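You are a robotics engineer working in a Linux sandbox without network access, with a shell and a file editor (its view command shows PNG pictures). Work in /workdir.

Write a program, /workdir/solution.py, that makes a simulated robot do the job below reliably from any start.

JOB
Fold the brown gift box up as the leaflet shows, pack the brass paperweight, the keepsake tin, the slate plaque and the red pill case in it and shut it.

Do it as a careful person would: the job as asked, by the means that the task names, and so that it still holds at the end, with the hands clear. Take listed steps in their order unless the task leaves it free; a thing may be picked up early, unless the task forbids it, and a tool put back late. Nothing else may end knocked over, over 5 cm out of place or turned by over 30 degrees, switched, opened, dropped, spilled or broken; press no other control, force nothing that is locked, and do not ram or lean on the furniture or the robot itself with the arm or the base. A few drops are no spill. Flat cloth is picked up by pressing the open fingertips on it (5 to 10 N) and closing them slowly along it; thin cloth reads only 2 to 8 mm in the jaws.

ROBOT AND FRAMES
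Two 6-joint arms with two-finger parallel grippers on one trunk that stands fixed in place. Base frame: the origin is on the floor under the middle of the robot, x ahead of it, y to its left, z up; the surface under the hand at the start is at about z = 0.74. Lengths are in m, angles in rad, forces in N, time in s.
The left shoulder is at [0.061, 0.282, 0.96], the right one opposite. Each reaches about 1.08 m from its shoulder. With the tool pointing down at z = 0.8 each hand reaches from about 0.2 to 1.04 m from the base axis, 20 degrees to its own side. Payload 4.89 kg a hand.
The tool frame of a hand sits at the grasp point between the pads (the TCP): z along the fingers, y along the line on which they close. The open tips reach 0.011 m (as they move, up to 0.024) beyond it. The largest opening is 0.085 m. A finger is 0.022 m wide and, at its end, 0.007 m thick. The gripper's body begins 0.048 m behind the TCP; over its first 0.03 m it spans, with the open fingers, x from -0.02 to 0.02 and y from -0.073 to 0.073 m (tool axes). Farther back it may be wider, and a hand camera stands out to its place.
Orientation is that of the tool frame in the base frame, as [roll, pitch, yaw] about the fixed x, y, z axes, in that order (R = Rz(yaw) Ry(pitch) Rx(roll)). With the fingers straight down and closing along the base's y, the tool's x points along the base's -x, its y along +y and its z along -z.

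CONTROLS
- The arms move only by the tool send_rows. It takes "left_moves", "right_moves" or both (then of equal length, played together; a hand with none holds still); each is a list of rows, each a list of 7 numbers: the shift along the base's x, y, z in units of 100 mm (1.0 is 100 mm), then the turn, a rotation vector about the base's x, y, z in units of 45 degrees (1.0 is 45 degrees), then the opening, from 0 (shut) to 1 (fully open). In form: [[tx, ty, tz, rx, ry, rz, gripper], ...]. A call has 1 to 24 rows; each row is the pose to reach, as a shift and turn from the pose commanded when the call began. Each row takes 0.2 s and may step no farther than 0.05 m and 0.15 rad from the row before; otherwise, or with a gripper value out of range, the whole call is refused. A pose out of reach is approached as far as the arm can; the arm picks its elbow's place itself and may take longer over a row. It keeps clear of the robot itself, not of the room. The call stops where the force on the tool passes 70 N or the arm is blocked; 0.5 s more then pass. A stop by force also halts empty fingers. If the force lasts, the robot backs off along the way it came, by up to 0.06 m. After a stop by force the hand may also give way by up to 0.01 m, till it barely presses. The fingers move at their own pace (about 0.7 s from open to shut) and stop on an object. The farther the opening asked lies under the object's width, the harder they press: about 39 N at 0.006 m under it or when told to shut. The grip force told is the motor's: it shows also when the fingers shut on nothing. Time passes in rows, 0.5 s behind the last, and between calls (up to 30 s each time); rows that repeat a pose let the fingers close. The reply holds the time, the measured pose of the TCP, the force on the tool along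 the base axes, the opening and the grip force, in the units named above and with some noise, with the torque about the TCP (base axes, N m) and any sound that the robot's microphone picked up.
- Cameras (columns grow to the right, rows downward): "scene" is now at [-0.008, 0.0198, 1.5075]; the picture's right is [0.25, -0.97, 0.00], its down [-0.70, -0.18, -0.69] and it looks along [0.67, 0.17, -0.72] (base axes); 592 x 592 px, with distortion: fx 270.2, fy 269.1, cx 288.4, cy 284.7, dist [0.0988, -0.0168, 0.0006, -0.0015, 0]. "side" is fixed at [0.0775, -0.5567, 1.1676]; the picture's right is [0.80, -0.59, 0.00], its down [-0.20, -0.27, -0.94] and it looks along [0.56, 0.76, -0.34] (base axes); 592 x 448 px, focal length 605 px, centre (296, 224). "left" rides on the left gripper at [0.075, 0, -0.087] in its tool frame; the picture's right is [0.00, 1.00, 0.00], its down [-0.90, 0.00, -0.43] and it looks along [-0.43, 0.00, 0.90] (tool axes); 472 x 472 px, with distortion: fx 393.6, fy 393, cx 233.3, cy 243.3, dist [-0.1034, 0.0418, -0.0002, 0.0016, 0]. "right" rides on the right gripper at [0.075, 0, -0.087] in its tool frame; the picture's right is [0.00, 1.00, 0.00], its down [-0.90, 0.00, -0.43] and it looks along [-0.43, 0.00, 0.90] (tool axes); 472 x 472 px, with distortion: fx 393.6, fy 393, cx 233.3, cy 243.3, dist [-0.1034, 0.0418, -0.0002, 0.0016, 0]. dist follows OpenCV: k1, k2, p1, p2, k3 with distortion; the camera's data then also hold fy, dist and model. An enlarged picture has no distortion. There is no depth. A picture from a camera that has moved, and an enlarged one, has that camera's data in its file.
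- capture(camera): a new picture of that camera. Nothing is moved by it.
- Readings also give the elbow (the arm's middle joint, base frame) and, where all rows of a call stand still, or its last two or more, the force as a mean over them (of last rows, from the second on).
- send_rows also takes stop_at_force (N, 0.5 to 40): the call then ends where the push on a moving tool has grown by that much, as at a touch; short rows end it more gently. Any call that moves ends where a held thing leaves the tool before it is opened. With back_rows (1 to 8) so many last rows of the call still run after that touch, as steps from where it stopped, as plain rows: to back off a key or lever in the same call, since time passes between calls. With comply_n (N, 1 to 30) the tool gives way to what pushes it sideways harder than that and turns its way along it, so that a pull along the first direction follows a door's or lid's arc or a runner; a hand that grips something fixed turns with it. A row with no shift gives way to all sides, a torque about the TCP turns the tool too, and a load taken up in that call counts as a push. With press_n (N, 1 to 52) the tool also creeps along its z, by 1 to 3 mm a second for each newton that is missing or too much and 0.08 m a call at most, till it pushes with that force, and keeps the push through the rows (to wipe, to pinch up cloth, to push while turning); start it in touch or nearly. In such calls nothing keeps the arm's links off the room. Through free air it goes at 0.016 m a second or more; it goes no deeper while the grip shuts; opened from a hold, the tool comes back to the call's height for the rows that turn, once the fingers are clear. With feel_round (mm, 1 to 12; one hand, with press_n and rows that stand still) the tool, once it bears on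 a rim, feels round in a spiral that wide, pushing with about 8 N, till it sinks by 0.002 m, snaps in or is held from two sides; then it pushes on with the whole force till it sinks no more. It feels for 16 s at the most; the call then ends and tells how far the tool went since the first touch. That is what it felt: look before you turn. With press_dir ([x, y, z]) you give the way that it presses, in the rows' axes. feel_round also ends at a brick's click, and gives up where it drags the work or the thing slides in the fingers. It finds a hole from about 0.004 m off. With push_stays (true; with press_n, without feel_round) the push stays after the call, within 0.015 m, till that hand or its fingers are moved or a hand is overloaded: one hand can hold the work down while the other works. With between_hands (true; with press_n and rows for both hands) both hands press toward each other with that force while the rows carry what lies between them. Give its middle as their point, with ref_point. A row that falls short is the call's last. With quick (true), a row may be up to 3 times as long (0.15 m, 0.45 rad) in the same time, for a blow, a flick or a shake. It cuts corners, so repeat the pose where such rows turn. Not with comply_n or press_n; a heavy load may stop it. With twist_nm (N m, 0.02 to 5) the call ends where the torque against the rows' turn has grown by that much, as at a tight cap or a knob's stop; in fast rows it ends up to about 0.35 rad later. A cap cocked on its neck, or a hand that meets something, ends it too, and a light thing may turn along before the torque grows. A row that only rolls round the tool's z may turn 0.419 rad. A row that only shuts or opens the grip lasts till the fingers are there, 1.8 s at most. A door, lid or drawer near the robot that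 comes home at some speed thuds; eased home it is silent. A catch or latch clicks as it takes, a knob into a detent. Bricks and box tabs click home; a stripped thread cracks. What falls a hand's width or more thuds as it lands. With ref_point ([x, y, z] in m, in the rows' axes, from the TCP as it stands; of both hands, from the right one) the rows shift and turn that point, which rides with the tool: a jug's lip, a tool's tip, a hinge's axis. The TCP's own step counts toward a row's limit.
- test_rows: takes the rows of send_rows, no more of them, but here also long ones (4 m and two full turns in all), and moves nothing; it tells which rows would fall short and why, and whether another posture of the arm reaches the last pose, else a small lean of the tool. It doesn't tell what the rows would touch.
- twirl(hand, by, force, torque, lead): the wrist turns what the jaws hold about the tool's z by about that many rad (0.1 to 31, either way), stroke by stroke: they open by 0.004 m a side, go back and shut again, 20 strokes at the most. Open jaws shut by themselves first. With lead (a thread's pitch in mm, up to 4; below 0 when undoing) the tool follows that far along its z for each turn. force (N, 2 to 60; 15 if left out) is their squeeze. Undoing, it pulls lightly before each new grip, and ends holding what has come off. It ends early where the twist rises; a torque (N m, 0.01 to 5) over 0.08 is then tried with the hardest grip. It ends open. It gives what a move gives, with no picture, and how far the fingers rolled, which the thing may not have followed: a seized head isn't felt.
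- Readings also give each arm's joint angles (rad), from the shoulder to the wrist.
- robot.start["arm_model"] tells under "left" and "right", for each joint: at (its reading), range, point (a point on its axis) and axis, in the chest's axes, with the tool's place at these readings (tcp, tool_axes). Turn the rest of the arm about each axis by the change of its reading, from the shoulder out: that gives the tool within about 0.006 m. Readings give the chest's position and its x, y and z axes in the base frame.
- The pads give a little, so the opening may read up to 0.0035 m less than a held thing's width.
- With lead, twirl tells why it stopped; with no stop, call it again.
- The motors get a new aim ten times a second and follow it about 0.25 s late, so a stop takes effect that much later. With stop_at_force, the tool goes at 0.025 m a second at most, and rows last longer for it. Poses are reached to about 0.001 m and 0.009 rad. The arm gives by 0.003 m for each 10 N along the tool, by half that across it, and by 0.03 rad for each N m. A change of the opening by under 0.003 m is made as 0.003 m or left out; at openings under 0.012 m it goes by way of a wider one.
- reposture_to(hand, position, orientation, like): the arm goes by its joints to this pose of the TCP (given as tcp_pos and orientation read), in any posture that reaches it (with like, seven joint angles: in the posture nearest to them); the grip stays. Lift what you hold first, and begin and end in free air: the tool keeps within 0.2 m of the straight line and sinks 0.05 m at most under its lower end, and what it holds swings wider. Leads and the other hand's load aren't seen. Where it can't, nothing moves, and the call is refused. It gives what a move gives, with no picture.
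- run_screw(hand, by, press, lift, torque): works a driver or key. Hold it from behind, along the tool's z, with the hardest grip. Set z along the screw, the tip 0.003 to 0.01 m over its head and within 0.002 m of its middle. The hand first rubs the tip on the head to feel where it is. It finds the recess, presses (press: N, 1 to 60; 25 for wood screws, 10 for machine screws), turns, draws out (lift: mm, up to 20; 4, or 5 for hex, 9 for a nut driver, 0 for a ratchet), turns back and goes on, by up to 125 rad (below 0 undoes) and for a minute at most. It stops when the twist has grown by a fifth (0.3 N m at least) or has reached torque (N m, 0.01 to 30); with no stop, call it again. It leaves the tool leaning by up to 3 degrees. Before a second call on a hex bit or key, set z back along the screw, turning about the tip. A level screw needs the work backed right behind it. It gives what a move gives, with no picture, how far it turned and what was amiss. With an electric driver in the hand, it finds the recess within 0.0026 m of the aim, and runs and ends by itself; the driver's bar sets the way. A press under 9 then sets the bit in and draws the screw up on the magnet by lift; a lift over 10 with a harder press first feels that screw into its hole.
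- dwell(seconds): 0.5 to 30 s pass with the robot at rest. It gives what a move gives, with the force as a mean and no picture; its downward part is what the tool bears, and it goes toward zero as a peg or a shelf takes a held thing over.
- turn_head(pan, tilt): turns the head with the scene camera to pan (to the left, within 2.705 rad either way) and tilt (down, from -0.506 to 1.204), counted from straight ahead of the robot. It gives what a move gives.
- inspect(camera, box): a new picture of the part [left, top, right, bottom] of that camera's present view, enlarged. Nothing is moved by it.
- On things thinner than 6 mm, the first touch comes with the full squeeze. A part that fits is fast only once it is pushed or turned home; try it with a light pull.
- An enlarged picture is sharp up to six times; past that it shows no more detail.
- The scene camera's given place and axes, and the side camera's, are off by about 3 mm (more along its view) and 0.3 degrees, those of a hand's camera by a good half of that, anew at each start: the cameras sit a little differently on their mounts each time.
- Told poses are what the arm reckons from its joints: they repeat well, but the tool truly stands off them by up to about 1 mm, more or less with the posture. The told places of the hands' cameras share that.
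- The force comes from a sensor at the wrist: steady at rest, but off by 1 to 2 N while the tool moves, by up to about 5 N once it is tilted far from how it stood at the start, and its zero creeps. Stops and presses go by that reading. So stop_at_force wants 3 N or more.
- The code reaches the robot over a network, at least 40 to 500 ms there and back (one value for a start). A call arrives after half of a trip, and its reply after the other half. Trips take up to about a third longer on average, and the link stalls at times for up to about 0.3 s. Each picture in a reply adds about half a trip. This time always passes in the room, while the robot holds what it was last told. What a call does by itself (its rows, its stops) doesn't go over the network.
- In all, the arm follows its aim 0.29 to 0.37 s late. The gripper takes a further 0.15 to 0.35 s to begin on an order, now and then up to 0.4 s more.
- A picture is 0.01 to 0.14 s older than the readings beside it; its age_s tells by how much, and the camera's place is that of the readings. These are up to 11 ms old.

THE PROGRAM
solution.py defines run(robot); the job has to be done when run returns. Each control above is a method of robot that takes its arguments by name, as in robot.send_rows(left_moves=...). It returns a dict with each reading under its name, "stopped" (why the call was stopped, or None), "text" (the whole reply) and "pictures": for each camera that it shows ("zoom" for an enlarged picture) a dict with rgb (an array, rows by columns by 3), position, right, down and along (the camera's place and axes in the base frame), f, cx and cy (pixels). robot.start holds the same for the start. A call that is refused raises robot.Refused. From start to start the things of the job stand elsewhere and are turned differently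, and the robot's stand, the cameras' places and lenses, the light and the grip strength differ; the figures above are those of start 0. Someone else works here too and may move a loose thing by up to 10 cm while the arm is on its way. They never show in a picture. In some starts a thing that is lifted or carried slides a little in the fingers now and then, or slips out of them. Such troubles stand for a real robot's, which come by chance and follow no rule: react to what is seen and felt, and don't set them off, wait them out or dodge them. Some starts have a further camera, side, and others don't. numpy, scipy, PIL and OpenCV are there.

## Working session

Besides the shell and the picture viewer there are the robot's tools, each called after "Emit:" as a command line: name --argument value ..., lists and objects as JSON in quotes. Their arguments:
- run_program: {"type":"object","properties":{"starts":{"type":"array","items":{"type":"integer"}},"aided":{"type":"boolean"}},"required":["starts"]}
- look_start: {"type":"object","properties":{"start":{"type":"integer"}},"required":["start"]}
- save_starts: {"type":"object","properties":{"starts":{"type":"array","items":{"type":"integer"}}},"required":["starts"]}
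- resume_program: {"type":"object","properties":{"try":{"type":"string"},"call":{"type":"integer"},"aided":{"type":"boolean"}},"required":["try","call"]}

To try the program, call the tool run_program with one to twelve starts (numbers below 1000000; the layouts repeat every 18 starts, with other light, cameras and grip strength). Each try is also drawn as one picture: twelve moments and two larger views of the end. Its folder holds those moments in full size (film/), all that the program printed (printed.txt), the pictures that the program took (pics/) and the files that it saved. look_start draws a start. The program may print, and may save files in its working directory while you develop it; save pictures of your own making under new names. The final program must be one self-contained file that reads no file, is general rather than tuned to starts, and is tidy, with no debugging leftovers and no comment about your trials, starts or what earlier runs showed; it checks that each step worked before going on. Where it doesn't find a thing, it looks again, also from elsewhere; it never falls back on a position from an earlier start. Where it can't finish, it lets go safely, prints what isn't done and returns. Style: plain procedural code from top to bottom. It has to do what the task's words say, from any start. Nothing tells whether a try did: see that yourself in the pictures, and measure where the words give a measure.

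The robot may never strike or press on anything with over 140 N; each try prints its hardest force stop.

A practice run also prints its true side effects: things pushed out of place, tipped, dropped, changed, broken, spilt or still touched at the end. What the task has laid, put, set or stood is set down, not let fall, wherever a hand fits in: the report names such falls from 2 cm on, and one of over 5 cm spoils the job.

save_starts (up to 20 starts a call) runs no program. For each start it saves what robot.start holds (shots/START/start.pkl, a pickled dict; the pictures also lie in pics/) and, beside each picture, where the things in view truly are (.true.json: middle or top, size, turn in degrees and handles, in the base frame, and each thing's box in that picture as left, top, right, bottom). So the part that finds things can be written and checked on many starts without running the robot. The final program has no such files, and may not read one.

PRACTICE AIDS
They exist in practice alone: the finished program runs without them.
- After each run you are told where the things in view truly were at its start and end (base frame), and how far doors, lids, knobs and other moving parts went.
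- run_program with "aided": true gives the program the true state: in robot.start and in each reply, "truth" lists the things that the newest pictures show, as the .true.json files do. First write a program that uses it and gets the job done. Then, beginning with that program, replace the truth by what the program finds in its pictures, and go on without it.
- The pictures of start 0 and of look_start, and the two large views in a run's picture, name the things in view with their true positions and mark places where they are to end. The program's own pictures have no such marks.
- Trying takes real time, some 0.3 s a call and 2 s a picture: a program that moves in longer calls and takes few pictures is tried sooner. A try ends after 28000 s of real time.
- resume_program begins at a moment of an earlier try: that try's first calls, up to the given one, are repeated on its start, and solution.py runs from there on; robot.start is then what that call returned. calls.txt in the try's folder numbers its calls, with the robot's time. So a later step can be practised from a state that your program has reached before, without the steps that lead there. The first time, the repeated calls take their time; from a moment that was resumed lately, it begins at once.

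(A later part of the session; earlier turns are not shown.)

```bash
cd /workdir; cat dev/p4_fold.py
```

```text
# ---------------------------------------------------------------- folding the body

def take_hold(s, spot):
    """Hand s pins the card at the pose that spot gives, and the other one makes way. A strayed box is slid back."""
    loose = ['floor', 'back wall'] if S.built else []
    for _ in range(4):
        if norm(measured(s)[0] - spot()[0]) > 22 or force(s)[2] < 18:
            move({s: [raised(s, 150), over(spot(), 150)]})
            if force(-s)[2] < 18:
                track_box(*loose)
            move({s: [over(spot(), 150), shifted(spot(), [0, 0, 30]), shifted(spot(), [1, 0, 5])]})
            press(s, 30)
        park(-s)
        S.bends['back wall'] = 0
        track_box(*loose[:1])
        stray = (LID_PLACE if S.built else BODY_PLACE) - S.origin[:2]
        if norm(stray) < 25:
            return
        move({s: [shifted(S.aim[s], [*stray * 1.15, 0])]}, step=12)
        set_box(S.origin[:2] + stray, S.yaw)
    raise RuntimeError('the box could not be slid to its place')


def pin_floor(s, v):
    take_hold(s, lambda: leaning(s, s * 40, v))


def edge_at(length, bend):
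    """The lower corner of a panel's free edge: how far out from its crease, and how high."""
    return length * cos(bend) + CARD / 2 * sin(bend), length * sin(bend) + CARD / 2 * (1 - cos(bend))


def pusher(root, out):
    """The poses of a shut, upright hand whose fingers' narrow side is r out from a crease and z high."""
    return lambda r, z: pose((root[0] + out[0] * r, root[1] + out[1] * r, z), DOWN, (*out, 0), dx=-11)


def nudge_up(s, panel, finger, length, push, bend, rise=1.0):
    """Pushes against the edge of a flat panel and lifts it by friction, till the hand feels that it came along."""
    arc = [edge_at(length, a) for a in np.linspace(0, bend, 5)[1:]]
    clear, low = length + 9, -2.0
    work(s, [raised(s), over(finger(clear, 40)), finger(clear, 40), finger(clear, 10)])
    free = force(s)
    for wanted in (19, 21, 22, 23) if S.bends.get(panel, 0) < 20 else ():
        work(s, [finger(clear, 2), finger(clear, low)])
        low += np.clip((force(s)[2] - free[2] - 3.5) * 0.45, -2, 3)
        work(s, [finger(length + 2, low), finger(length - push, low)])
        push += np.clip((wanted - norm((force(s) - free)[:2])) * 0.3, -2.5, 4)
        work(s, [finger(length - push, low)] + [finger(r - push, z * rise) for r, z in arc])
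        lifted = norm((force(s) - free)[:2]) > 4
        work(s, [finger(clear, arc[-1][1]), finger(clear, 6)])
        if lifted:
            break
    work(s, [finger(clear, low + 3.5)])


def push_up(s, finger, length, drop):
    """Drives the fingertips under the lifted edge and pushes the panel upright."""
    work(s, [finger(edge_at(length, a)[0] - np.interp(a, [40, 70], [7.5, 4.5]), max(1.5, edge_at(length, a)[1] - drop))
             for a in np.linspace(13, 90, 9)])


def overbend(s, finger, r, bend, seconds):
    """Bends an upright panel on and keeps it there, since card springs back by about two fifths."""
    arc = [finger(edge_at(r, a)[0] - 4 * sin(a), edge_at(r, a)[1] + 1.2 * cos(a))
           for a in np.linspace(90, bend, int((bend - 90) / 12) + 2)]
    work(s, arc)
    wait(seconds)
    work(s, arc[::-1] + [finger(32, r - 6), finger(32, r + 30)])


def fold_side(s):
    pin_floor(-s, 0)
    finger = pusher((s * 86.5, 0), (s, 0))
    nudge_up(s, SIDE[s], finger, 49.8, 7.5, 36)
    push_up(s, finger, 49.8, 9.2)
    overbend(s, finger, 41, 151, 7)
    park(s)
    S.bends.update({EAR[s, 1]: -12, EAR[s, -1]: -12})
    track_box(SIDE[s])
    return S.bends[SIDE[s]] > 65


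def on_ear(s, e, bend):
    """The fingertips low on the outside of the ear at the end e of side s."""
    along = np.array([-s * sin(bend), e * cos(bend), 0])
    inward = np.array([-s * cos(bend), -e * sin(bend), 0])
    lean = np.interp(bend, [100, 146], [14, 6])
    return pose(np.array([s * 88, e * 73.5, 10 + 11 * sin(bend)]) + 44 * along - CARD / 2 * inward,
                inward * tan(lean) + DOWN, e * inward, dx=e * 11)


def fold_ears(s):
    pin_floor(-s, 0 if s < 0 else 30)
    for e in (1, -1):
        if S.bends.get(EAR[s, e], 0) < 45:
            start = shifted(on_ear(s, e, 0), S.axes @ [s * 22, 0, 0])
            work(s, [raised(s, 100), over(start, 100), start])
            work(s, [on_ear(s, e, a) for a in np.linspace(0, 146, 12)])
            wait(6)
            work(s, [on_ear(s, e, a) for a in np.linspace(146, 75, 6)[1:]] + [over(on_ear(s, e, 75), 100)])
    work(s, [pose((s * 45, -45, 200), (-s * 0.15, 0, -1), (0, -1, 0))])
    view = hand_view(s, place(MIDDLE), 310)
    S.bends.update({SIDE[s]: 80, EAR[s, 1]: 85, EAR[s, -1]: 85})
    lies = S.origin, S.yaw
    fit_box(view)
    weight = card_weight(view, silhouette(view, box_solids(S.origin, S.yaw, S.bends)))
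    for ear in EAR[s, 1], EAR[s, -1]:
        S.bends[ear] = max((85, -12), key=lambda bend: gathered(view, weight, box_solids(S.origin, S.yaw, {**S.bends, ear: bend})))
    set_box(*lies)
    park(s)
    return S.bends[EAR[s, 1]] > 0 and S.bends[EAR[s, -1]] > 0


def curl_front():
    """Creases the inner wall, so that it stands on the flat front wall."""
    pin_floor(-1, 30)
    nudge_up(1, 'inner wall', pusher((0, -131.5), (0, -1)), 50.8, 7, 45, rise=0.85)
    finger = pusher((0, -135), (0, -1))
    push_up(1, finger, 47.3, 11.5)
    overbend(1, finger, 37, 144, 2)
    park(1)
    track_box('inner wall')
    return S.bends['inner wall'] > 55


def lift_front():
    """Creases the front wall by lifting it by the inner wall."""
    def grip(bend, slant, opening, r=28):
        v, z = -76.5 - 58.5 * cos(bend) - r * cos(slant), CARD / 2 + 58.5 * sin(bend) + r * sin(slant)
        return pose((25, v, z), (0, cos(slant), -sin(slant)), (1, 0, 0), opening)

    pin_floor(-1, 30)
    start = S.bends.get('front wall', 0)
    work(1, [over(grip(start, 78 + start * 0.4, 36)), grip(start, 78 + start * 0.4, 36)])
    work(1, [grip(start, 78 + start * 0.4, 0)])
    work(1, [grip(a, 78 + a * 0.4, 0) for a in np.linspace(start, 78, 8)[1:]])
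    work(1, [grip(60, 102, 0), grip(45, 96, 0), grip(36, 105, 0)])
    work(1, [grip(36, 105, 40)])
    work(1, [grip(36, 105, 40, 70)])
    park(1)
    S.bends['inner wall'] = 69
    track_box('front wall')
    return S.bends['front wall'] > 22


def fork(v, z, lean, opening=36):
    """The right hand across the front wall, the edge of its outer fingertip at (v, z), leaning toward the robot."""
    return pose((19, v + opening / 2 * cos(lean), z + opening / 2 * sin(lean)), (0, sin(lean), -cos(lean)), (1, 0, 0), opening)


def press_tabs():
    """Presses on the rolled wall. The right hand's pinch leads the tabs, but has to ease for the wall to sink."""
    top = leaning(-1, -55, -71.5, 57, 22)
    move({-1: [raised(-1, 110), over(top, 110), shifted(top, [1, 0, 6])]})
    press(-1, 52)
    for _ in range(3):
        work(1, [opened(S.aim[1], 16)])
        wait(3)
        work(1, [opened(S.aim[1], 0)])
        wait(0.5)
        if S.clicked:
            break
    move({-1: [shifted(top, [0, 0, 10]), over(top, 130)]})


def lock_front():
    """Stands the front wall up, rolls the inner wall over the ears and presses it down till its tabs click."""
    pin_floor(-1, 30)
    work(1, [over(fork(-168, 40, 45), 150), fork(-168, 40, 45), fork(-148, 25, 45)])
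    work(1, [fork(-79.5 - 70 * cos(a), 55 * sin(a) - 10, 45) for a in np.linspace(36, 90, 7)])
    work(1, [fork(-79.5, 43, lean) for lean in np.linspace(38, 0, 6)])
    for opening, z, deeper in (30, 43, 37), (24, 37, 29), (18, 29, 18), (13, 18, 7):
        work(1, [fork(-79, z, 0, opening)] * 2)
        work(1, [fork(-79, (z + deeper) / 2, 0, opening), fork(-79, deeper, 0, opening)])
    work(1, [fork(-73.3, 7, 0, 0)] * 2)
    S.clicked = False
    if gap(1) < 13:
        press_tabs()
    if S.clicked:
        set_box(LID_PLACE, WORK_YAW)
        move({1: [fork(-73.3, 7, 0, 0)]}, step=12)
    work(1, [opened(S.aim[1], 85)] * 3)
    park(*HAND)
    S.bends.update({'front wall': 90, 'wall top': 90, 'inner wall': 90, SIDE[1]: 88, SIDE[-1]: 88})
    track_box('front wall')
    S.built = S.bends['front wall'] > 75
    return S.built


# ---------------------------------------------------------------- folding and shutting the lid

def on_side_wall(s, tilt, opening, back=0):
    """Hand s on its side wall, with the body of the box tilted up about the back crease."""
    v, z = -86 - back * sin(35), 22 + back * cos(35)
    return pose((s * 86.5, 76.5 + v * cos(tilt) + z * sin(tilt), CARD / 2 - v * sin(tilt) + z * cos(tilt)),
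                (0, sin(35 - tilt), -cos(35 - tilt)), (0, -1, 0), opening)


def pin_lid(s):
    """The right hand leans out to its side; the left one leans toward the robot too, to leave the flap free."""
    take_hold(s, lambda: leaning(1, 50, 212) if s > 0 else pose((-20, 188, CARD), (tan(18), tan(28), -1), (0, -1, 0), dx=11))


def crease_back():
    """Creases the back wall by swinging the body up against the pinned lid."""
    pin_lid(1)
    tilt = S.bends['floor']
    work(-1, [over(on_side_wall(-1, tilt, 30, 50)), on_side_wall(-1, tilt, 30, 50), on_side_wall(-1, tilt, 30)])
    work(-1, [on_side_wall(-1, tilt, 0)])
    if move({-1: [on_side_wall(-1, a, 0) for a in np.linspace(tilt, 88, 12)]}):
        wait(1)
        work(-1, [on_side_wall(-1, a, 0) for a in np.linspace(88, 38, 6)])
    release_at = S.aim[-1]
    work(-1, [opened(release_at, 30)])
    work(-1, [opened(shifted(release_at, -60 * release_at[1][:, 2]), 30)])
    S.bends['floor'] = 25
    pin_lid(1)
    return S.bends['floor'] > 10


def fold_wing(s):
    """Bends the wing just upright: it has to stay springy, for the wings' grip keeps the lid shut."""
    pin_lid(-s)
    finger = pusher((s * 82, 207), (s, 0))
    nudge_up(s, WING[s], finger, 41.8, 7.5, 38)
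    push_up(s, finger, 41.8, 7.4)
    overbend(s, finger, 34, 92, 0.5)
    park(s)
    track_box(WING[s])
    return S.bends[WING[s]] > 35


def fold_flap():
    """Bends the flap so far that it springs back to square. Only a look from the side tells that from flat."""
    pin_lid(-1)
    finger, aside = pusher((-10, 270), (0, 1)), pose((200, 320, 130), DOWN, (1, 0, 0))
    work(1, [aside])
    nudge_up(1, 'flap', finger, 42.5, 7.5, 38)
    push_up(1, finger, 42.5, 7.6)
    overbend(1, finger, 34, 153, 7)
    work(1, [aside, pose((170, 260, 200), DOWN, (1, 0, 0), 85)])
    fit_box(hand_view(1, place(MIDDLE), 310), 'flap')
    S.bends['flap'] = min(S.bends['flap'], 90)
    park(1)
    track_box()
    return S.bends['flap'] > 65


def lower_body():
    """Lets the lid go and presses the floor back on the table."""
    def on_floor(tilt):
        return pose((0, 76.5 - 60 * cos(tilt) + CARD / 2 * sin(tilt), CARD + 60 * sin(tilt)), DOWN, (-1, 0, 0))

    park(*HAND)
    move({-1: [over(on_floor(50), 200), on_floor(50)]})
    move({-1: [on_floor(a) for a in np.linspace(50, -2, 14)] + [on_floor(-2), on_floor(10)]})
    park(-1)
    S.bends['floor'], S.bends['back wall'] = 0, S.bends['floor'] + S.bends['back wall']
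    track_box('back wall', 'floor')
    return S.bends['floor'] < 5


def on_wing(s, back, lid, wing, out=0):
    """Hand s on the outside of its wing, with the back wall, the lid and the wing bent so."""
    slope, under = back + lid, 22 * sin(wing)
    return pose((s * (83.5 + 22 * cos(wing) + out), 76.5 + 51.8 * cos(back) + 112 * cos(slope) - under * sin(slope),
                 CARD / 2 + 51.8 * sin(back) + 112 * sin(slope) + under * cos(slope)),
                (-s * tan(28), 0, -1), (s, 0, 0), dx=-11)


def on_lid(z):
    return pose((30, -35, z), (-0.15, 0, -1), (1, 0, 0))


def on_flap(v, z):
    return pose((-50, v, z), (tan(25), tan(17), -1), (-1, 0, 0))


def guide_lid():
    """Squeezes the wings in from both sides and carries the lid over by them, till they are inside the walls."""
    back, lid = S.bends['back wall'], S.bends.get('lid', 0)
    start = {s: on_wing(s, back, lid, 55, out=35) for s in HAND}
    move({s: [raised(s, 160), over(start[s], 160), start[s]] for s in HAND})
    move({s: [on_wing(s, back + rise, lid, wing) for rise, wing in ((0, 50), (3, 65), (5.5, 80), (8, 98))] for s in HAND})
    path = list(zip(np.linspace(back + 8, 93, 7), np.linspace(lid, max(lid, 22), 7)))[1:]
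    move({s: [on_wing(s, b, a, 98) for b, a in path] for s in HAND})
    move({s: [on_wing(s, 93, a, 98) for a in np.linspace(max(lid, 22), 64, 8)[1:]] for s in HAND})
    aside = on_wing(1, 93, 64, 98, out=15)
    move({1: [aside, over(aside, 170), on_lid(150), on_lid(120), on_lid(105)]})
    aside = on_wing(-1, 93, 64, 98, out=15)
    move({-1: [aside, shifted(aside, S.axes @ [0, -62, 0])]})
    S.bends.update({'back wall': 90, 'lid': 70, WING[1]: 88, WING[-1]: 88})


def tuck_flap():
    """The left hand holds the flap in while the right one lowers the lid, so that it passes inside the front wall."""
    move({-1: [on_flap(v, 79) for v in (-98, -86, -77, -68.5)]})
    move({1: [on_lid(z) for z in np.linspace(101, 80, 5)], -1: [on_flap(-69.5, z) for z in np.linspace(77, 68, 5)]})
    move({-1: [on_flap(-85, 80), pose((-150, -85, 120), (tan(25), 0, -1), (-1, 0, 0))]})


def shut():
    """Shuts the lid, keeps it pressed till its creases have settled, and looks from the side whether it stays."""
    if S.bends.get('lid', 0) < 65:
        guide_lid()
    else:
        move({1: [raised(1, 170), on_lid(170), on_lid(120), on_lid(105)], -1: [raised(-1, 170), on_flap(-98, 170)]})
    tuck_flap()
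    move({1: [on_lid(50)]}, stop_at_force=15)
    wait(10)
    move({1: [shifted(S.aim[1], [0, 0, 10]), on_lid(150)]})
    move({1: [pose((190, 0, 130), (-tan(25), 0, -1), (1, 0, 0), 85)], -1: [upright((380, 420), 260, 90, 85)]})
    wait(4)
    agrees = fit_box(hand_view(1, place((-80, 0, 0)), 330), 'lid', 'back wall')
    park(1)
    return agrees > 0.55 and S.bends['lid'] + S.bends['back wall'] > 174
```

```bash
cd /workdir; cat dev/p1_base.py dev/p5_run.py; cat dev/sum.py
```

```text
"""Folds the gift box as its leaflet shows, packs the four gifts and shuts it.

Lengths are in mm and angles in degrees. The box frame lies under the middle of the box's floor:
u points to its right side, v to its lid, z up. A side s is 1 for right and -1 for left.
A pose is (position of the TCP, axes of the tool, opening).
"""
from types import SimpleNamespace

import cv2
import numpy as np
from scipy.spatial.transform import Rotation

TABLE = 740.0
CARD = 3.0
DOWN = (0, 0, -1)
HAND = {1: 'right', -1: 'left'}
SIDE = {1: 'right side', -1: 'left side'}
WING = {1: 'right wing', -1: 'left wing'}
EAR = {(1, 1): 'right back ear', (1, -1): 'right front ear', (-1, 1): 'left back ear', (-1, -1): 'left front ear'}

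# Each panel: the panel it hangs on, a point of their crease, the way out from it, and its outline.
# The floor and the back wall each count their bend from the table, about the crease between them.
PANELS = {
    'floor': (None, (0, 76.5), (0, -1), [(86.5, -76.5), (86.5, 76.5), (-86.5, 76.5), (-86.5, -76.5)]),
    'front wall': ('floor', (0, -76.5), (0, -1), [(87.2, -76.5), (87.2, -128.3), (-87.2, -128.3), (-87.2, -76.5)]),
    'wall top': ('front wall', (0, -128.3), (0, -1), [(83, -128.3), (83, -135), (-83, -135), (-83, -128.3)]),
    'inner wall': ('wall top', (0, -135), (0, -1), [(82.5, -135), (80.3, -183.5), (-80.3, -183.5), (-82.5, -135)]),
    'back wall': (None, (0, 76.5), (0, 1), [(86, 76.5), (86, 128.3), (-86, 128.3), (-86, 76.5)]),
    'lid': ('back wall', (0, 128.3), (0, 1), [(82, 128.3), (82, 270), (-82, 270), (-82, 128.3)]),
    'flap': ('lid', (0, 270), (0, 1), [(76.5, 270), (76.5, 295), (65, 312.5), (-65, 312.5), (-76.5, 295), (-76.5, 270)]),
    **{SIDE[s]: ('floor', (s * 86.5, 0), (s, 0), [(s * 86.5, -74), (s * 136.3, -74), (s * 136.3, 74), (s * 86.5, 74)])
       for s in HAND},
    **{EAR[s, e]: (SIDE[s], (0, e * 73.5), (0, e), [(s * u, e * v) for u, v in (
        (88.8, 73.5), (134.5, 73.5), (134.5, 112.5), (125, 132.5), (88.8, 132.5))]) for s, e in EAR},
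    **{WING[s]: ('lid', (s * 82, 0), (s, 0), [(s * u, v) for u, v in (
        (82, 135), (100, 146), (114, 162), (123.8, 181.5), (123.8, 247), (82, 263))]) for s in HAND},
}
MIDDLE = np.array([0, 63.0, 0])

# Each gift: length, width, height, and its place (u, v) in the box.
GIFTS = {
    'brass paperweight': (42, 42, 17, (0, 31)),
    'keepsake tin': (50, 50, 18, (0, -25)),
    'slate plaque': (50, 40, 17, (-50, 2)),
    'red pill case': (66, 40, 17, (50, 2)),
}

# Where the middle of the blank is turned, and where the floor lies for folding the body and the lid.
TURNING_PLACE = np.array([530.0, 80.0])
BODY_PLACE = np.array([515.0, 70.0])
LID_PLACE = np.array([470.0, 60.0])
WORK_YAW = -90.0

S = SimpleNamespace()


# ---------------------------------------------------------------- geometry

def sin(a):
    return np.sin(np.radians(a))


def cos(a):
    return np.cos(np.radians(a))


def tan(a):
    return np.tan(np.radians(a))


def norm(v):
    return np.linalg.norm(v, axis=-1)


def unit(v):
    return np.asarray(v, float) / norm(v)


def wrapped(a, period=360):
    return (a + period / 2) % period - period / 2


def rotation(vector):
    return cv2.Rodrigues(np.asarray(vector, float))[0]


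def rotation_vector(axes):
    return Rotation.from_matrix(axes).as_rotvec()


def yawed(a):
    return rotation([0, 0, np.radians(a)])


def set_box(xy, yaw):
    S.origin, S.yaw, S.axes = np.array([xy[0], xy[1], TABLE]), wrapped(yaw), yawed(yaw)


def place(p):
    """From the box frame to the base frame."""
    return S.origin + np.asarray(p, float) @ S.axes.T


def prism(outline, height):
    return np.array([(x, y, z) for z in (0, height) for x, y in outline], float)


def box_solids(xy, yaw, bends):
    """The corners of every panel, for a box that lies at xy and has its creases bent so."""
    frames = {None: (yawed(yaw), np.array([xy[0], xy[1], TABLE]))}
    solids = []
    for name, (parent, root, out, outline) in PANELS.items():
        axes, origin = frames[parent]
        root = np.array([*root, CARD / 2])
        bent = axes @ rotation(np.radians(bends.get(name, 0)) * np.array([out[1], -out[0], 0]))
        frames[name] = bent, origin + axes @ root - bent @ root
        solids.append(prism(outline, CARD) @ bent.T + frames[name][1])
    return solids


# ---------------------------------------------------------------- moving the hands

def note(reply):
    S.reply = reply
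    S.clicked = S.clicked or 'click' in reply['text']


def measured(s):
    return (np.array(S.reply[HAND[s] + '_tcp_pos']) * 1000,
            Rotation.from_euler('xyz', S.reply[HAND[s] + '_orientation']).as_matrix())


def force(s):
    return np.array(S.reply[HAND[s] + '_ft_force'])


def gap(s):
    return S.reply[HAND[s] + '_opening'] * 1000


def tip_length(opening):
    """How far the fingertips reach beyond the TCP."""
    return np.sqrt(57.5 ** 2 - (opening / 2 - 5.7) ** 2) - 32.8


def pose(p, along, camera, opening=0.0, dx=0.0):
    """The fingertips at p (or their point dx toward the camera), all in the box frame."""
    z = unit(along)
    x = unit(camera - z * (z @ camera))
    axes = S.axes @ np.column_stack([x, np.cross(z, x), z])
    return place(p) - axes @ [dx, 0, tip_length(opening)], axes, opening


def upright(xy, z, azimuth, opening):
    """The fingertips z over the table point xy, the camera on the side given by azimuth."""
    return np.array([xy[0], xy[1], TABLE + z + tip_length(opening)]), yawed(azimuth) @ np.diag([1.0, -1, -1]), opening


def shifted(q, by):
    return q[0] + by, q[1], q[2]


def opened(q, opening):
    return q[0], q[1], opening


def over(q, z=130):
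    return shifted(q, [0, 0, max(0, TABLE + z - q[0][2])])


def raised(s, z=130):
    return over(S.aim[s], z)


def bearing(s, axes):
    """The camera's azimuth, counted within the wrist's range."""
    stop = 25 if s > 0 else -20
    return (np.degrees(np.arctan2(axes[1, 0], axes[0, 0])) - stop) % 360 + stop


def rows_through(s, poses, step):
    """Cuts the way through the poses into rows, turning the wrist the way that it is free to go."""
    rows, last = [], S.aim[s]
    for goal in poses:
        a, b = bearing(s, last[1]), bearing(s, goal[1])
        halfway = (last[0] + goal[0]) / 2, upright((0, 0), 0, (a + b) / 2, 0)[1], goal[2]
        for q in [halfway, goal] if abs(a - b) > 150 else [goal]:
            shift, turn = q[0] - last[0], rotation_vector(q[1] @ last[1].T)
            n = int(np.ceil(max(norm(shift) / step, norm(turn) / 0.145, 1e-3)))
            rows += [(last[0] + shift * i / n, rotation(turn * i / n) @ last[1], q[2]) for i in range(1, n + 1)]
            last = q
    return rows


def move(plan, step=45.0, **options):
    """Takes each hand of the plan through its poses. False after a light stop; a hard one raises RuntimeError."""
    for s in plan:
        if norm(measured(s)[0] - S.aim[s][0]) > 2.5 + 0.6 * norm(force(s)):
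            S.aim[s] = (*measured(s), S.aim[s][2])
    rows = {s: rows_through(s, poses, step) for s, poses in plan.items()}
    count = max(map(len, rows.values()))
    for first in range(0, count, 24):
        moves = {}
        for s in rows:
            part = (rows[s] + rows[s][-1:] * count)[first:min(count, first + 24)]
            position, axes, _ = S.aim[s]
            moves[HAND[s] + '_moves'] = [[*((p - position) / 100).tolist(),
                                          *(rotation_vector(r @ axes.T) / (np.pi / 4)).tolist(),
                                          float(np.clip(g / 85, 0, 1))] for p, r, g in part]
            S.aim[s] = part[-1]
        note(S.robot.send_rows(**moves, **options))
        stopped = S.reply['stopped']
        short = [s for s in HAND if stopped or HAND[s] + ' hand out of reach' in S.reply['text']]
        for s in short:
            S.aim[s] = (*measured(s), S.aim[s][2])
        if stopped and ('left the tool' in stopped or 'as much as was asked' in stopped):
            return False
        if short:
            raise RuntimeError(stopped or 'a pose was out of reach')
    return True


def wait(seconds):
    note(S.robot.dwell(seconds=seconds))


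def park(*sides, z=200):
    """Out to the sides, clear of the box and of the head camera's view of it."""
    goals = {s: upright((480, 70 - s * 300), z, -s * 90, S.aim[s][2]) for s in sides}
    plan = {s: [raised(s, min(z, 150)), q] for s, q in goals.items() if norm(q[0] - S.aim[s][0]) > 20}
    if plan:
        move(plan)


def stand_back(*sides):
    """Clear of the head camera's view of the whole table."""
    move({s: [raised(s, 200), upright((380, -s * 420), 260, -s * 90, 85)] for s in sides})


def leaning(s, u, v, z=CARD, lean=25):
    """Hand s shut, the edge of its fingertips at (u, v, z), leaning out to its own side."""
    return pose((u, v, z), (-s * sin(lean), 0, -cos(lean)), (s, 0, 0), dx=11)


def pressing(q, push):
    """The pose to ask for, so that the arm's give makes it press down with about that force at q."""
    return shifted(q, np.array([-0.11, 0, -0.44]) * push - [0, 0, 1])


def press(s, push):
    """Hand s presses down on what lies just under it, and keeps that push till it is moved."""
    move({s: [S.aim[s]] * 4}, press_n=push, push_stays=True, press_dir=[-0.25, 0, -1])
    S.aim[s] = pressing((measured(s)[0], *S.aim[s][1:]), push - 3)


def work(s, poses):
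    """Takes hand s through the poses, and on to the last one if a light stop ends the way."""
    if not move({s: poses}):
        move({s: poses[-1:]})



# ---------------------------------------------------------------- the job

def let_go():
    """Sets down what is carried, opens the jaws a little and lifts both hands away."""
    if S.carrier:
        move({S.carrier: [shifted(S.aim[S.carrier], [0, 0, TABLE + 20 - S.aim[S.carrier][0][2]])]}, stop_at_force=5)
        S.carrier = None
    move({s: [(*measured(s), gap(s) + 12 if gap(s) > 1.5 else 0)] for s in HAND})
    move({s: [raised(s, 160)] for s in HAND})
    park(*HAND)


def attempt(step, *arguments):
    """Tries a step up to three times, till its own check says that it has worked."""
    for _ in range(3):
        try:
            if step(*arguments):
                return True
        except (RuntimeError, S.robot.Refused) as trouble:
            print(f'{step.__name__}: {trouble}')
            let_go()
    return False


def begin(robot):
    S.robot, S.reply = robot, robot.start
    S.aim = {s: (*measured(s), min(85.0, gap(s))) for s in HAND}
    S.hand_error = {s: np.zeros(2) for s in HAND}
    S.table, S.carrier, S.clicked, S.built, S.packed = None, None, False, False, set()


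STEPS = [
    ('find the blank', find_blank),
    ('make room for it', make_room),
    ('lay it straight', lay_straight),
    ('check the room round it', make_room),
    ('measure it', calibrate),
    ('fold the right side', fold_side, 1),
    ('fold the left side', fold_side, -1),
    ('fold the left ears', fold_ears, -1),
    ('fold the right ears', fold_ears, 1),
    ('crease the inner wall', curl_front),
    ('crease the front wall', lift_front),
    ('lock the front wall', lock_front),
    ('crease the back wall', crease_back),
    ('bend the left wing', fold_wing, -1),
    ('bend the right wing', fold_wing, 1),
    ('bend the flap', fold_flap),
    ('set the body down', lower_body),
    ('pack the gifts', pack),
    ('shut the lid', shut),
]


def run(robot):
    begin(robot)
    done = 0
    try:
        while done < len(STEPS) and attempt(*STEPS[done][1:]):
            done += 1
        let_go()
    except (RuntimeError, robot.Refused) as trouble:
        print(f'The hands could not be drawn back: {trouble}')
    if done < len(STEPS):
        print('Not done: ' + ', '.join(step[0] for step in STEPS[done:]) + '.')
    else:
        print('The box is folded, packed and shut.')
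"""sum.py NNN: one line per start with the troubles in its log"""
import sys,glob,re
for d in sorted(glob.glob('/workdir/runs/%s_*'%sys.argv[1])):
    out=[];step='';n=0;mx=0
    try: L=open(d+'/log.txt').read().split('\n')
    except OSError: L=[]
    for l in L:
        if l.startswith('=='):
            if n>1: out.append('%s x%d'%(step,n))
            step=''.join(l.split()[1:-1]).replace(',)',')'); n=0
        if 'nudge_up:10' in l: n+=1
        if 'FAILED' in l: out.append(step+' FAILED')
        if 'EXC' in l: out.append(step+l[5:90])
        if 'left the tool' in l and 'lock' not in step: out.append(step+' slip@'+l.split()[0]+l.split()[2])
        m=re.match(r'\s+fit#(\d+).*err \[\s*(\S+)\s+(\S+)\s*\]',l)
        if m and step not in('find_blank','lay_straight','calibrate','shut') and max(abs(float(m[2])),abs(float(m[3])))>3.2: out.append('e#%s(%s,%s)'%m.groups())
        for m in re.finditer(r' [LR](-?\d+),(-?\d+),(-?\d+)',l):
            f=sum(int(x)**2 for x in m.groups())**.5
            if f>mx and 'press' not in l: mx=f;at=' '.join(l.split()[0:3:2])
    print(d.split('/')[-1],'max%.0f %s'%(mx,at) if mx else '','|',' | '.join(out)[:700],'||',open(d+'/printed.txt').read().strip()[-150:].replace('\n',' / '))
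```

```bash
cd /workdir; cat dev/p2_see.py
```

```text
# ---------------------------------------------------------------- seeing

def project(picture, points):
    d = points / 1000 - picture['position']
    depth = np.maximum(d @ picture['along'], 1e-3)
    x, y = d @ picture['right'] / depth, d @ picture['down'] / depth
    if picture.get('dist') is not None:
        k1, k2, p1, p2, k3 = picture['dist']
        r2 = np.minimum(x * x + y * y, 2.5)
        gain = 1 + r2 * (k1 + r2 * (k2 + r2 * k3))
        x, y = (x * gain + 2 * p1 * x * y + p2 * (r2 + 2 * x * x), y * gain + 2 * p2 * x * y + p1 * (r2 + 2 * y * y))
    return np.stack([picture['f'] * x + picture['cx'], picture.get('fy', picture['f']) * y + picture['cy']], -1)


def overhead(picture, centre, half, scale, z=CARD, warp=np.eye(2, 3)):
    """The picture laid out on the level z round centre. The grid is askew, so that no edge runs along it."""
    n = int(2 * half / scale)
    grid = yawed(17)[:2, :2] * scale
    first = centre[:2] - grid @ [n / 2, n / 2]
    xy = np.stack(np.meshgrid(np.arange(n), np.arange(n)), -1) @ grid.T + first
    points = np.dstack([xy @ warp[:, :2].T + warp[:, 2], np.full((n, n), TABLE + z)])
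    rgb = cv2.remap(np.asarray(picture['rgb'], np.float32), project(picture, points).astype(np.float32), None, cv2.INTER_LINEAR)
    return SimpleNamespace(rgb=rgb, log=np.log(rgb + 4), seen=rgb.max(2) > 0, xy=xy, z=TABLE + z, scale=scale,
                           first=first, to_grid=np.linalg.inv(grid), eye=np.array(picture['position']) * 1000)


def head_view(centre, half, scale=1.0, z=CARD):
    """An enlarged picture of the head camera, laid out on the table."""
    ring = project(S.lens, np.array([[centre[0] + half * cos(a), centre[1] + half * sin(a), TABLE] for a in range(0, 360, 30)]))
    size = np.array(S.lens['rgb'].shape[1::-1]) - 1
    side = min(np.ptp(ring, axis=0).max(), size.min())
    corner = np.clip((ring.min(0) + ring.max(0) - side) / 2, 0, size - side)
    reply = S.robot.inspect(camera='scene', box=[int(x) for x in (*corner, *(corner + side))])
    S.picture = reply['pictures']['zoom']
    return overhead(S.picture, centre, half, scale, z, S.warp)


def hand_view(s, centre, half, scale=1.0, z=CARD):
    return overhead(S.robot.capture(camera=HAND[s])['pictures'][HAND[s]], centre, half, scale, z)


def silhouette(view, solids):
    """The cells of the view that the solids cover."""
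    mask = np.zeros(view.seen.shape, np.uint8)
    for corners in solids:
        ray = corners - view.eye
        xy = view.eye[:2] + ray[:, :2] * (view.z - view.eye[2]) / ray[:, 2:]
        cells = np.round((xy - view.first) @ view.to_grid.T * 16).astype(np.int32)
        cv2.fillConvexPoly(mask, cv2.convexHull(cells), 1, cv2.LINE_8, 4)
    return mask


def grown(view, mask, by):
    return cv2.distanceTransform((mask == 0).astype(np.uint8), cv2.DIST_L2, 3) * view.scale <= by


def gathered(view, weight, solids):
    mask = silhouette(view, solids)
    return cv2.mean(weight, mask)[0] * cv2.countNonZero(mask)


def best_fit(score, values, steps):
    """Changes the values, in ever finer steps, till their score is highest."""
    values, steps = np.array(values, float), np.diag(np.array(steps, float))
    best = score(values)
    for _ in range(6):
        for _ in range(20):
            before = best
            for step in (*steps, *-steps):
                trial = score(values + step)
                if trial > best:
                    values, best = values + step, trial
            if best == before:
                break
        steps /= 2
    return values


def warmth(view):
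    return view.log[..., 0] - view.log[..., 2]


def card_weight(view, expected):
    """1 on card, -1 on the table, and 0 where a dark hand or the picture's edge hides both."""
    light = view.log.mean(2)
    inside = view.seen & (expected > 0)
    around = view.seen & grown(view, expected, 60) & ~inside
    card, table = np.percentile(warmth(view)[inside], 70), np.percentile(warmth(view)[around], 40)
    weight = np.clip((2 * warmth(view) - card - table) / max(card - table, 0.2) * 1.5, -1, 1)
    hidden = (light < np.percentile(light[around], 70) - 0.75) & (weight < 0)
    return np.where(view.seen & ~hidden, weight, 0).astype(np.float32)


def agreement(view, weight, solids):
    """Near 1 if there is card just inside the solids' outline and table just outside."""
    mask = silhouette(view, solids)
    inner, outer = grown(view, 1 - mask, 8) & (mask > 0), grown(view, mask, 8) & (mask == 0)
    return (weight[inner].sum() - weight[outer].sum()) / max(1, np.abs(weight[inner | outer]).sum())


def fit_box(view, *loose):
    """Fits the place of the box, and the bends of the loose panels, to the view. Tells how well it agrees."""
    def solids_of(x):
        return box_solids(x[:2], x[2], {**S.bends, **dict(zip(loose, x[3:]))})

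    def score(x):
        return gathered(view, weight, solids_of(x)) if min(x[3:], default=0) >= 0 else -np.inf

    values = [*S.origin[:2], S.yaw, *(S.bends.get(name, 0) for name in loose)]
    weight = card_weight(view, silhouette(view, solids_of(values)))
    for _ in range(2 if loose else 1):
        for i in range(3, len(values)):
            values = max(([*values[:i], bend, *values[i + 1:]] for bend in (values[i], *range(0, 121, 8))), key=score)
        values = best_fit(score, values, [8, 8, 3] + [8] * len(loose))
    set_box(values[:2], values[2])
    S.bends.update(zip(loose, values[3:]))
    return agreement(view, weight, solids_of(values))


def search_box():
    """Sets the box to the place and yaw at which it matches the head camera's whole view best."""
    S.lens = S.robot.capture(camera='scene')['pictures']['scene']
    view = overhead(S.lens, np.array([600.0, 100.0]), 600, 4)
    level = np.median(warmth(view)[view.seen])
    weight = np.clip((warmth(view) - level) / 0.2 - 1, -1, 1) * view.seen
    n, half = len(weight), int(290 / view.scale)
    middle = view.xy[n // 2, n // 2]
    best = -np.inf
    for yaw in range(0, 360, 4):
        offset = (yawed(yaw) @ MIDDLE)[:2]
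        mask = silhouette(view, box_solids(middle - offset, yaw, S.bends))
        inner, outer = grown(view, 1 - mask, 25) & (mask > 0), grown(view, mask, 25) & (mask == 0)
        pattern = (0.3 * mask + 0.7 * inner - outer)[n // 2 - half:n // 2 + half + 1, n // 2 - half:n // 2 + half + 1]
        _, score, _, (column, row) = cv2.minMaxLoc(cv2.filter2D(weight.astype(np.float32), -1, pattern.astype(np.float32),
                                                                borderType=cv2.BORDER_CONSTANT))
        if score > best:
            best = score
            set_box(view.xy[row, column] - offset, yaw)


def blurred(view, image, by):
    return cv2.GaussianBlur(image.astype(np.float32), (0, 0), max(0.6, by / view.scale))


def slopes(view, blur):
    """The change of the colours' logarithms for each mm, along the columns and along the rows."""
    image = blurred(view, view.log, blur)
    return [cv2.Sobel(image, -1, dx, 1 - dx, scale=1 / 8 / view.scale) for dx in (1, 0)]


def bare_table(view):
    """The cells of plain table top that hang together with those round the box."""
    across, along = slopes(view, 2)
    plain = (np.sqrt((across ** 2 + along ** 2).mean(2)) < 0.009) & view.seen
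    plain = ~grown(view, ~plain, 5)
    box = silhouette(view, box_solids(S.origin, S.yaw, S.bends))
    labels = cv2.connectedComponents((plain & (box == 0)).astype(np.uint8), connectivity=4)[1]
    counts = np.bincount(labels[grown(view, box, 50)])
    counts[0] = 0
    return np.isin(labels, np.flatnonzero(counts > 0.1 * counts.sum()))


def match_gift(view, name, allowed, yaws):
    """Where, among the allowed cells, the gift's outline, colour and lettering match best: (match, xy, yaw)."""
    length, width, _, _ = GIFTS[name]
    across, along = slopes(view, 0.7)
    xx, yy, xy = (across ** 2).mean(2), (along ** 2).mean(2), (across * along).mean(2)
    strength = xx + yy + 0.012 ** 2
    edges = (xx - yy) / strength, 2 * xy / strength
    cool = view.seen & (warmth(view) <= np.percentile(warmth(view)[view.seen], 50))
    tint = view.log - np.median(view.log[cool], axis=0)
    red = np.clip((tint[..., 0] - tint[..., 1] - 0.3) / 0.3, 0, 1)
    yellow = np.clip((tint[..., 1] - tint[..., 2] - 0.3) / 0.2, 0, 1) * (1 - red)
    grey = np.maximum(np.clip(2 - (tint[..., 0] - tint[..., 2]) / 0.17, 0, 1), view.rgb.min(2) > 215)
    colour = {'red pill case': red, 'brass paperweight': yellow}.get(name, grey)
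    colour = np.minimum(1, blurred(view, colour, width / 4) * 2) * allowed
    strokes = cv2.morphologyEx(view.log.mean(2), cv2.MORPH_TOPHAT, np.ones((int(5 / view.scale) * 2 + 1,) * 2))
    lettering = np.clip(strokes / 0.35 - 0.4, 0, 1)
    n = int(length * 0.75 / view.scale)
    offsets = view.xy[:2 * n + 1, :2 * n + 1] - view.xy[n, n]
    best = (0, view.first, 0)
    for yaw in yaws if length > width else [0]:
        local = np.abs(offsets @ yawed(yaw)[:2, :2]) - [length / 2, width / 2]
        outside = local.max(2) if length > width else norm(offsets) - length / 2
        rim = np.exp(-0.5 * ((outside + 0.5) / max(1.0, view.scale * 0.7)) ** 2)
        angle = 2 * np.arctan2(*np.gradient(outside))
        match = sum(cv2.filter2D(e, -1, (rim * f(angle) / rim.sum()).astype(np.float32)) for e, f in zip(edges, (np.cos, np.sin)))
        if name == 'slate plaque':
            line = np.all(local < [-7, -14], axis=2)
            margin = (outside < -3) & ~line
            pattern = (line / line.sum() - margin / margin.sum()).astype(np.float32)
            match += 0.4 * np.maximum(0, np.minimum(cv2.filter2D(lettering, -1, pattern) / 0.45, 1) - match)
        _, score, _, (column, row) = cv2.minMaxLoc(match * colour)
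        if score > best[0]:
            best = score, view.xy[row, column], yaw
    return best


def track_box(*loose):
    """Finds the box anew with the head camera, and with it the bends of the loose panels."""
    bends = dict(S.bends)
    if fit_box(head_view(place(MIDDLE), 310), *loose) < 0.68:
        S.bends = bends
        search_box()
        if fit_box(head_view(place(MIDDLE), 310), *loose) < 0.55:
            raise RuntimeError('the box was not found as it should be')


def find_blank():
    """Looks for the flat blank, with other poses of the head if need be."""
    stand_back(*HAND)
    for pan in (0.1, 0.5, -0.4):
        S.reply = S.robot.turn_head(pan=pan, tilt=0.9)
        S.warp, S.bends = np.eye(2, 3), {}
        search_box()
        if fit_box(head_view(place(MIDDLE), 310)) > 0.6:
            return True
    return False


def note_gifts(view):
    """Adds the gifts that the view shows on the table or in the box to those found, the best match first."""
    allowed = silhouette(view, [S.table]) * view.seen
    matches = {}
    while len(S.gifts) < len(GIFTS):
        for xy, _ in S.gifts.values():
            allowed[norm(view.xy - xy) < 35] = 0
        for name in GIFTS.keys() - S.gifts.keys():
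            if name not in matches or any(norm(matches[name][1] - xy) < 35 for xy, _ in S.gifts.values()):
                matches[name] = match_gift(view, name, allowed, range(0, 180, 6))
        name = max(matches, key=lambda name: matches[name][0])
        match, *lies = matches.pop(name)
        if match < 0.6:
            break
        S.gifts[name] = lies


def find_gifts():
    """Finds the gifts with the head camera, and looks for missing ones from above. Gives the head's view."""
    stand_back(*HAND)
    view = head_view(np.array([620.0, 0.0]), 420, 1.6, 17)
    if S.table is None:
        outline = cv2.convexHull(view.xy[bare_table(view)].astype(np.float32))[:, 0]
        S.table = np.column_stack([outline, np.full(len(outline), view.z)])
    S.gifts = {}
    note_gifts(view)
    for s, xy in ((1, (720, -130)), (1, (480, -130)), (1, (480, 80)), (-1, (700, 100)), (-1, (480, 300))):
        if len(S.gifts) < len(GIFTS):
            move({s: [upright(xy, 320, -s * 90, 85)]})
            note_gifts(hand_view(s, np.array(xy, float), 300, 1.2, 17))
            stand_back(s)
    return view


def calibrate():
    """Corrects the cameras by the flat blank, as the right hand's camera sees it from two opposite sides."""
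    stand_back(*HAND)
    track_box()
    middle = place(MIDDLE)
    head = overhead(S.picture, middle, 310, 1.0)
    seen = []
    for azimuth in (-90, 90):
        move({1: [upright(middle[:2] + [0, 90 * sin(azimuth)], 320, azimuth, 85)]})
        if fit_box(hand_view(1, middle, 310)) < 0.6:
            return False
        seen.append(np.array([*S.origin[:2], S.yaw]))
    x, y, yaw = np.mean(seen, axis=0)
    set_box((x, y), yaw)
    S.hand_error[1] = yawed(90)[:2, :2] @ (seen[0] - seen[1])[:2] / 2
    solids = box_solids((x, y), yaw, {})
    weight = card_weight(head, silhouette(head, solids))

    def warp_of(p):
        stretch = np.reshape(p[2:], (2, 2))
        return np.column_stack([np.eye(2) + stretch, p[:2] - stretch @ middle[:2]])

    def score(p):
        warp = warp_of(p)
        return gathered(head, weight, [np.column_stack([c[:, :2] @ warp[:, :2].T + warp[:, 2], c[:, 2]]) for c in solids])

    S.warp = warp_of(best_fit(score, np.zeros(6), [6, 6] + [0.02] * 4))
    park(1)
    return True
```

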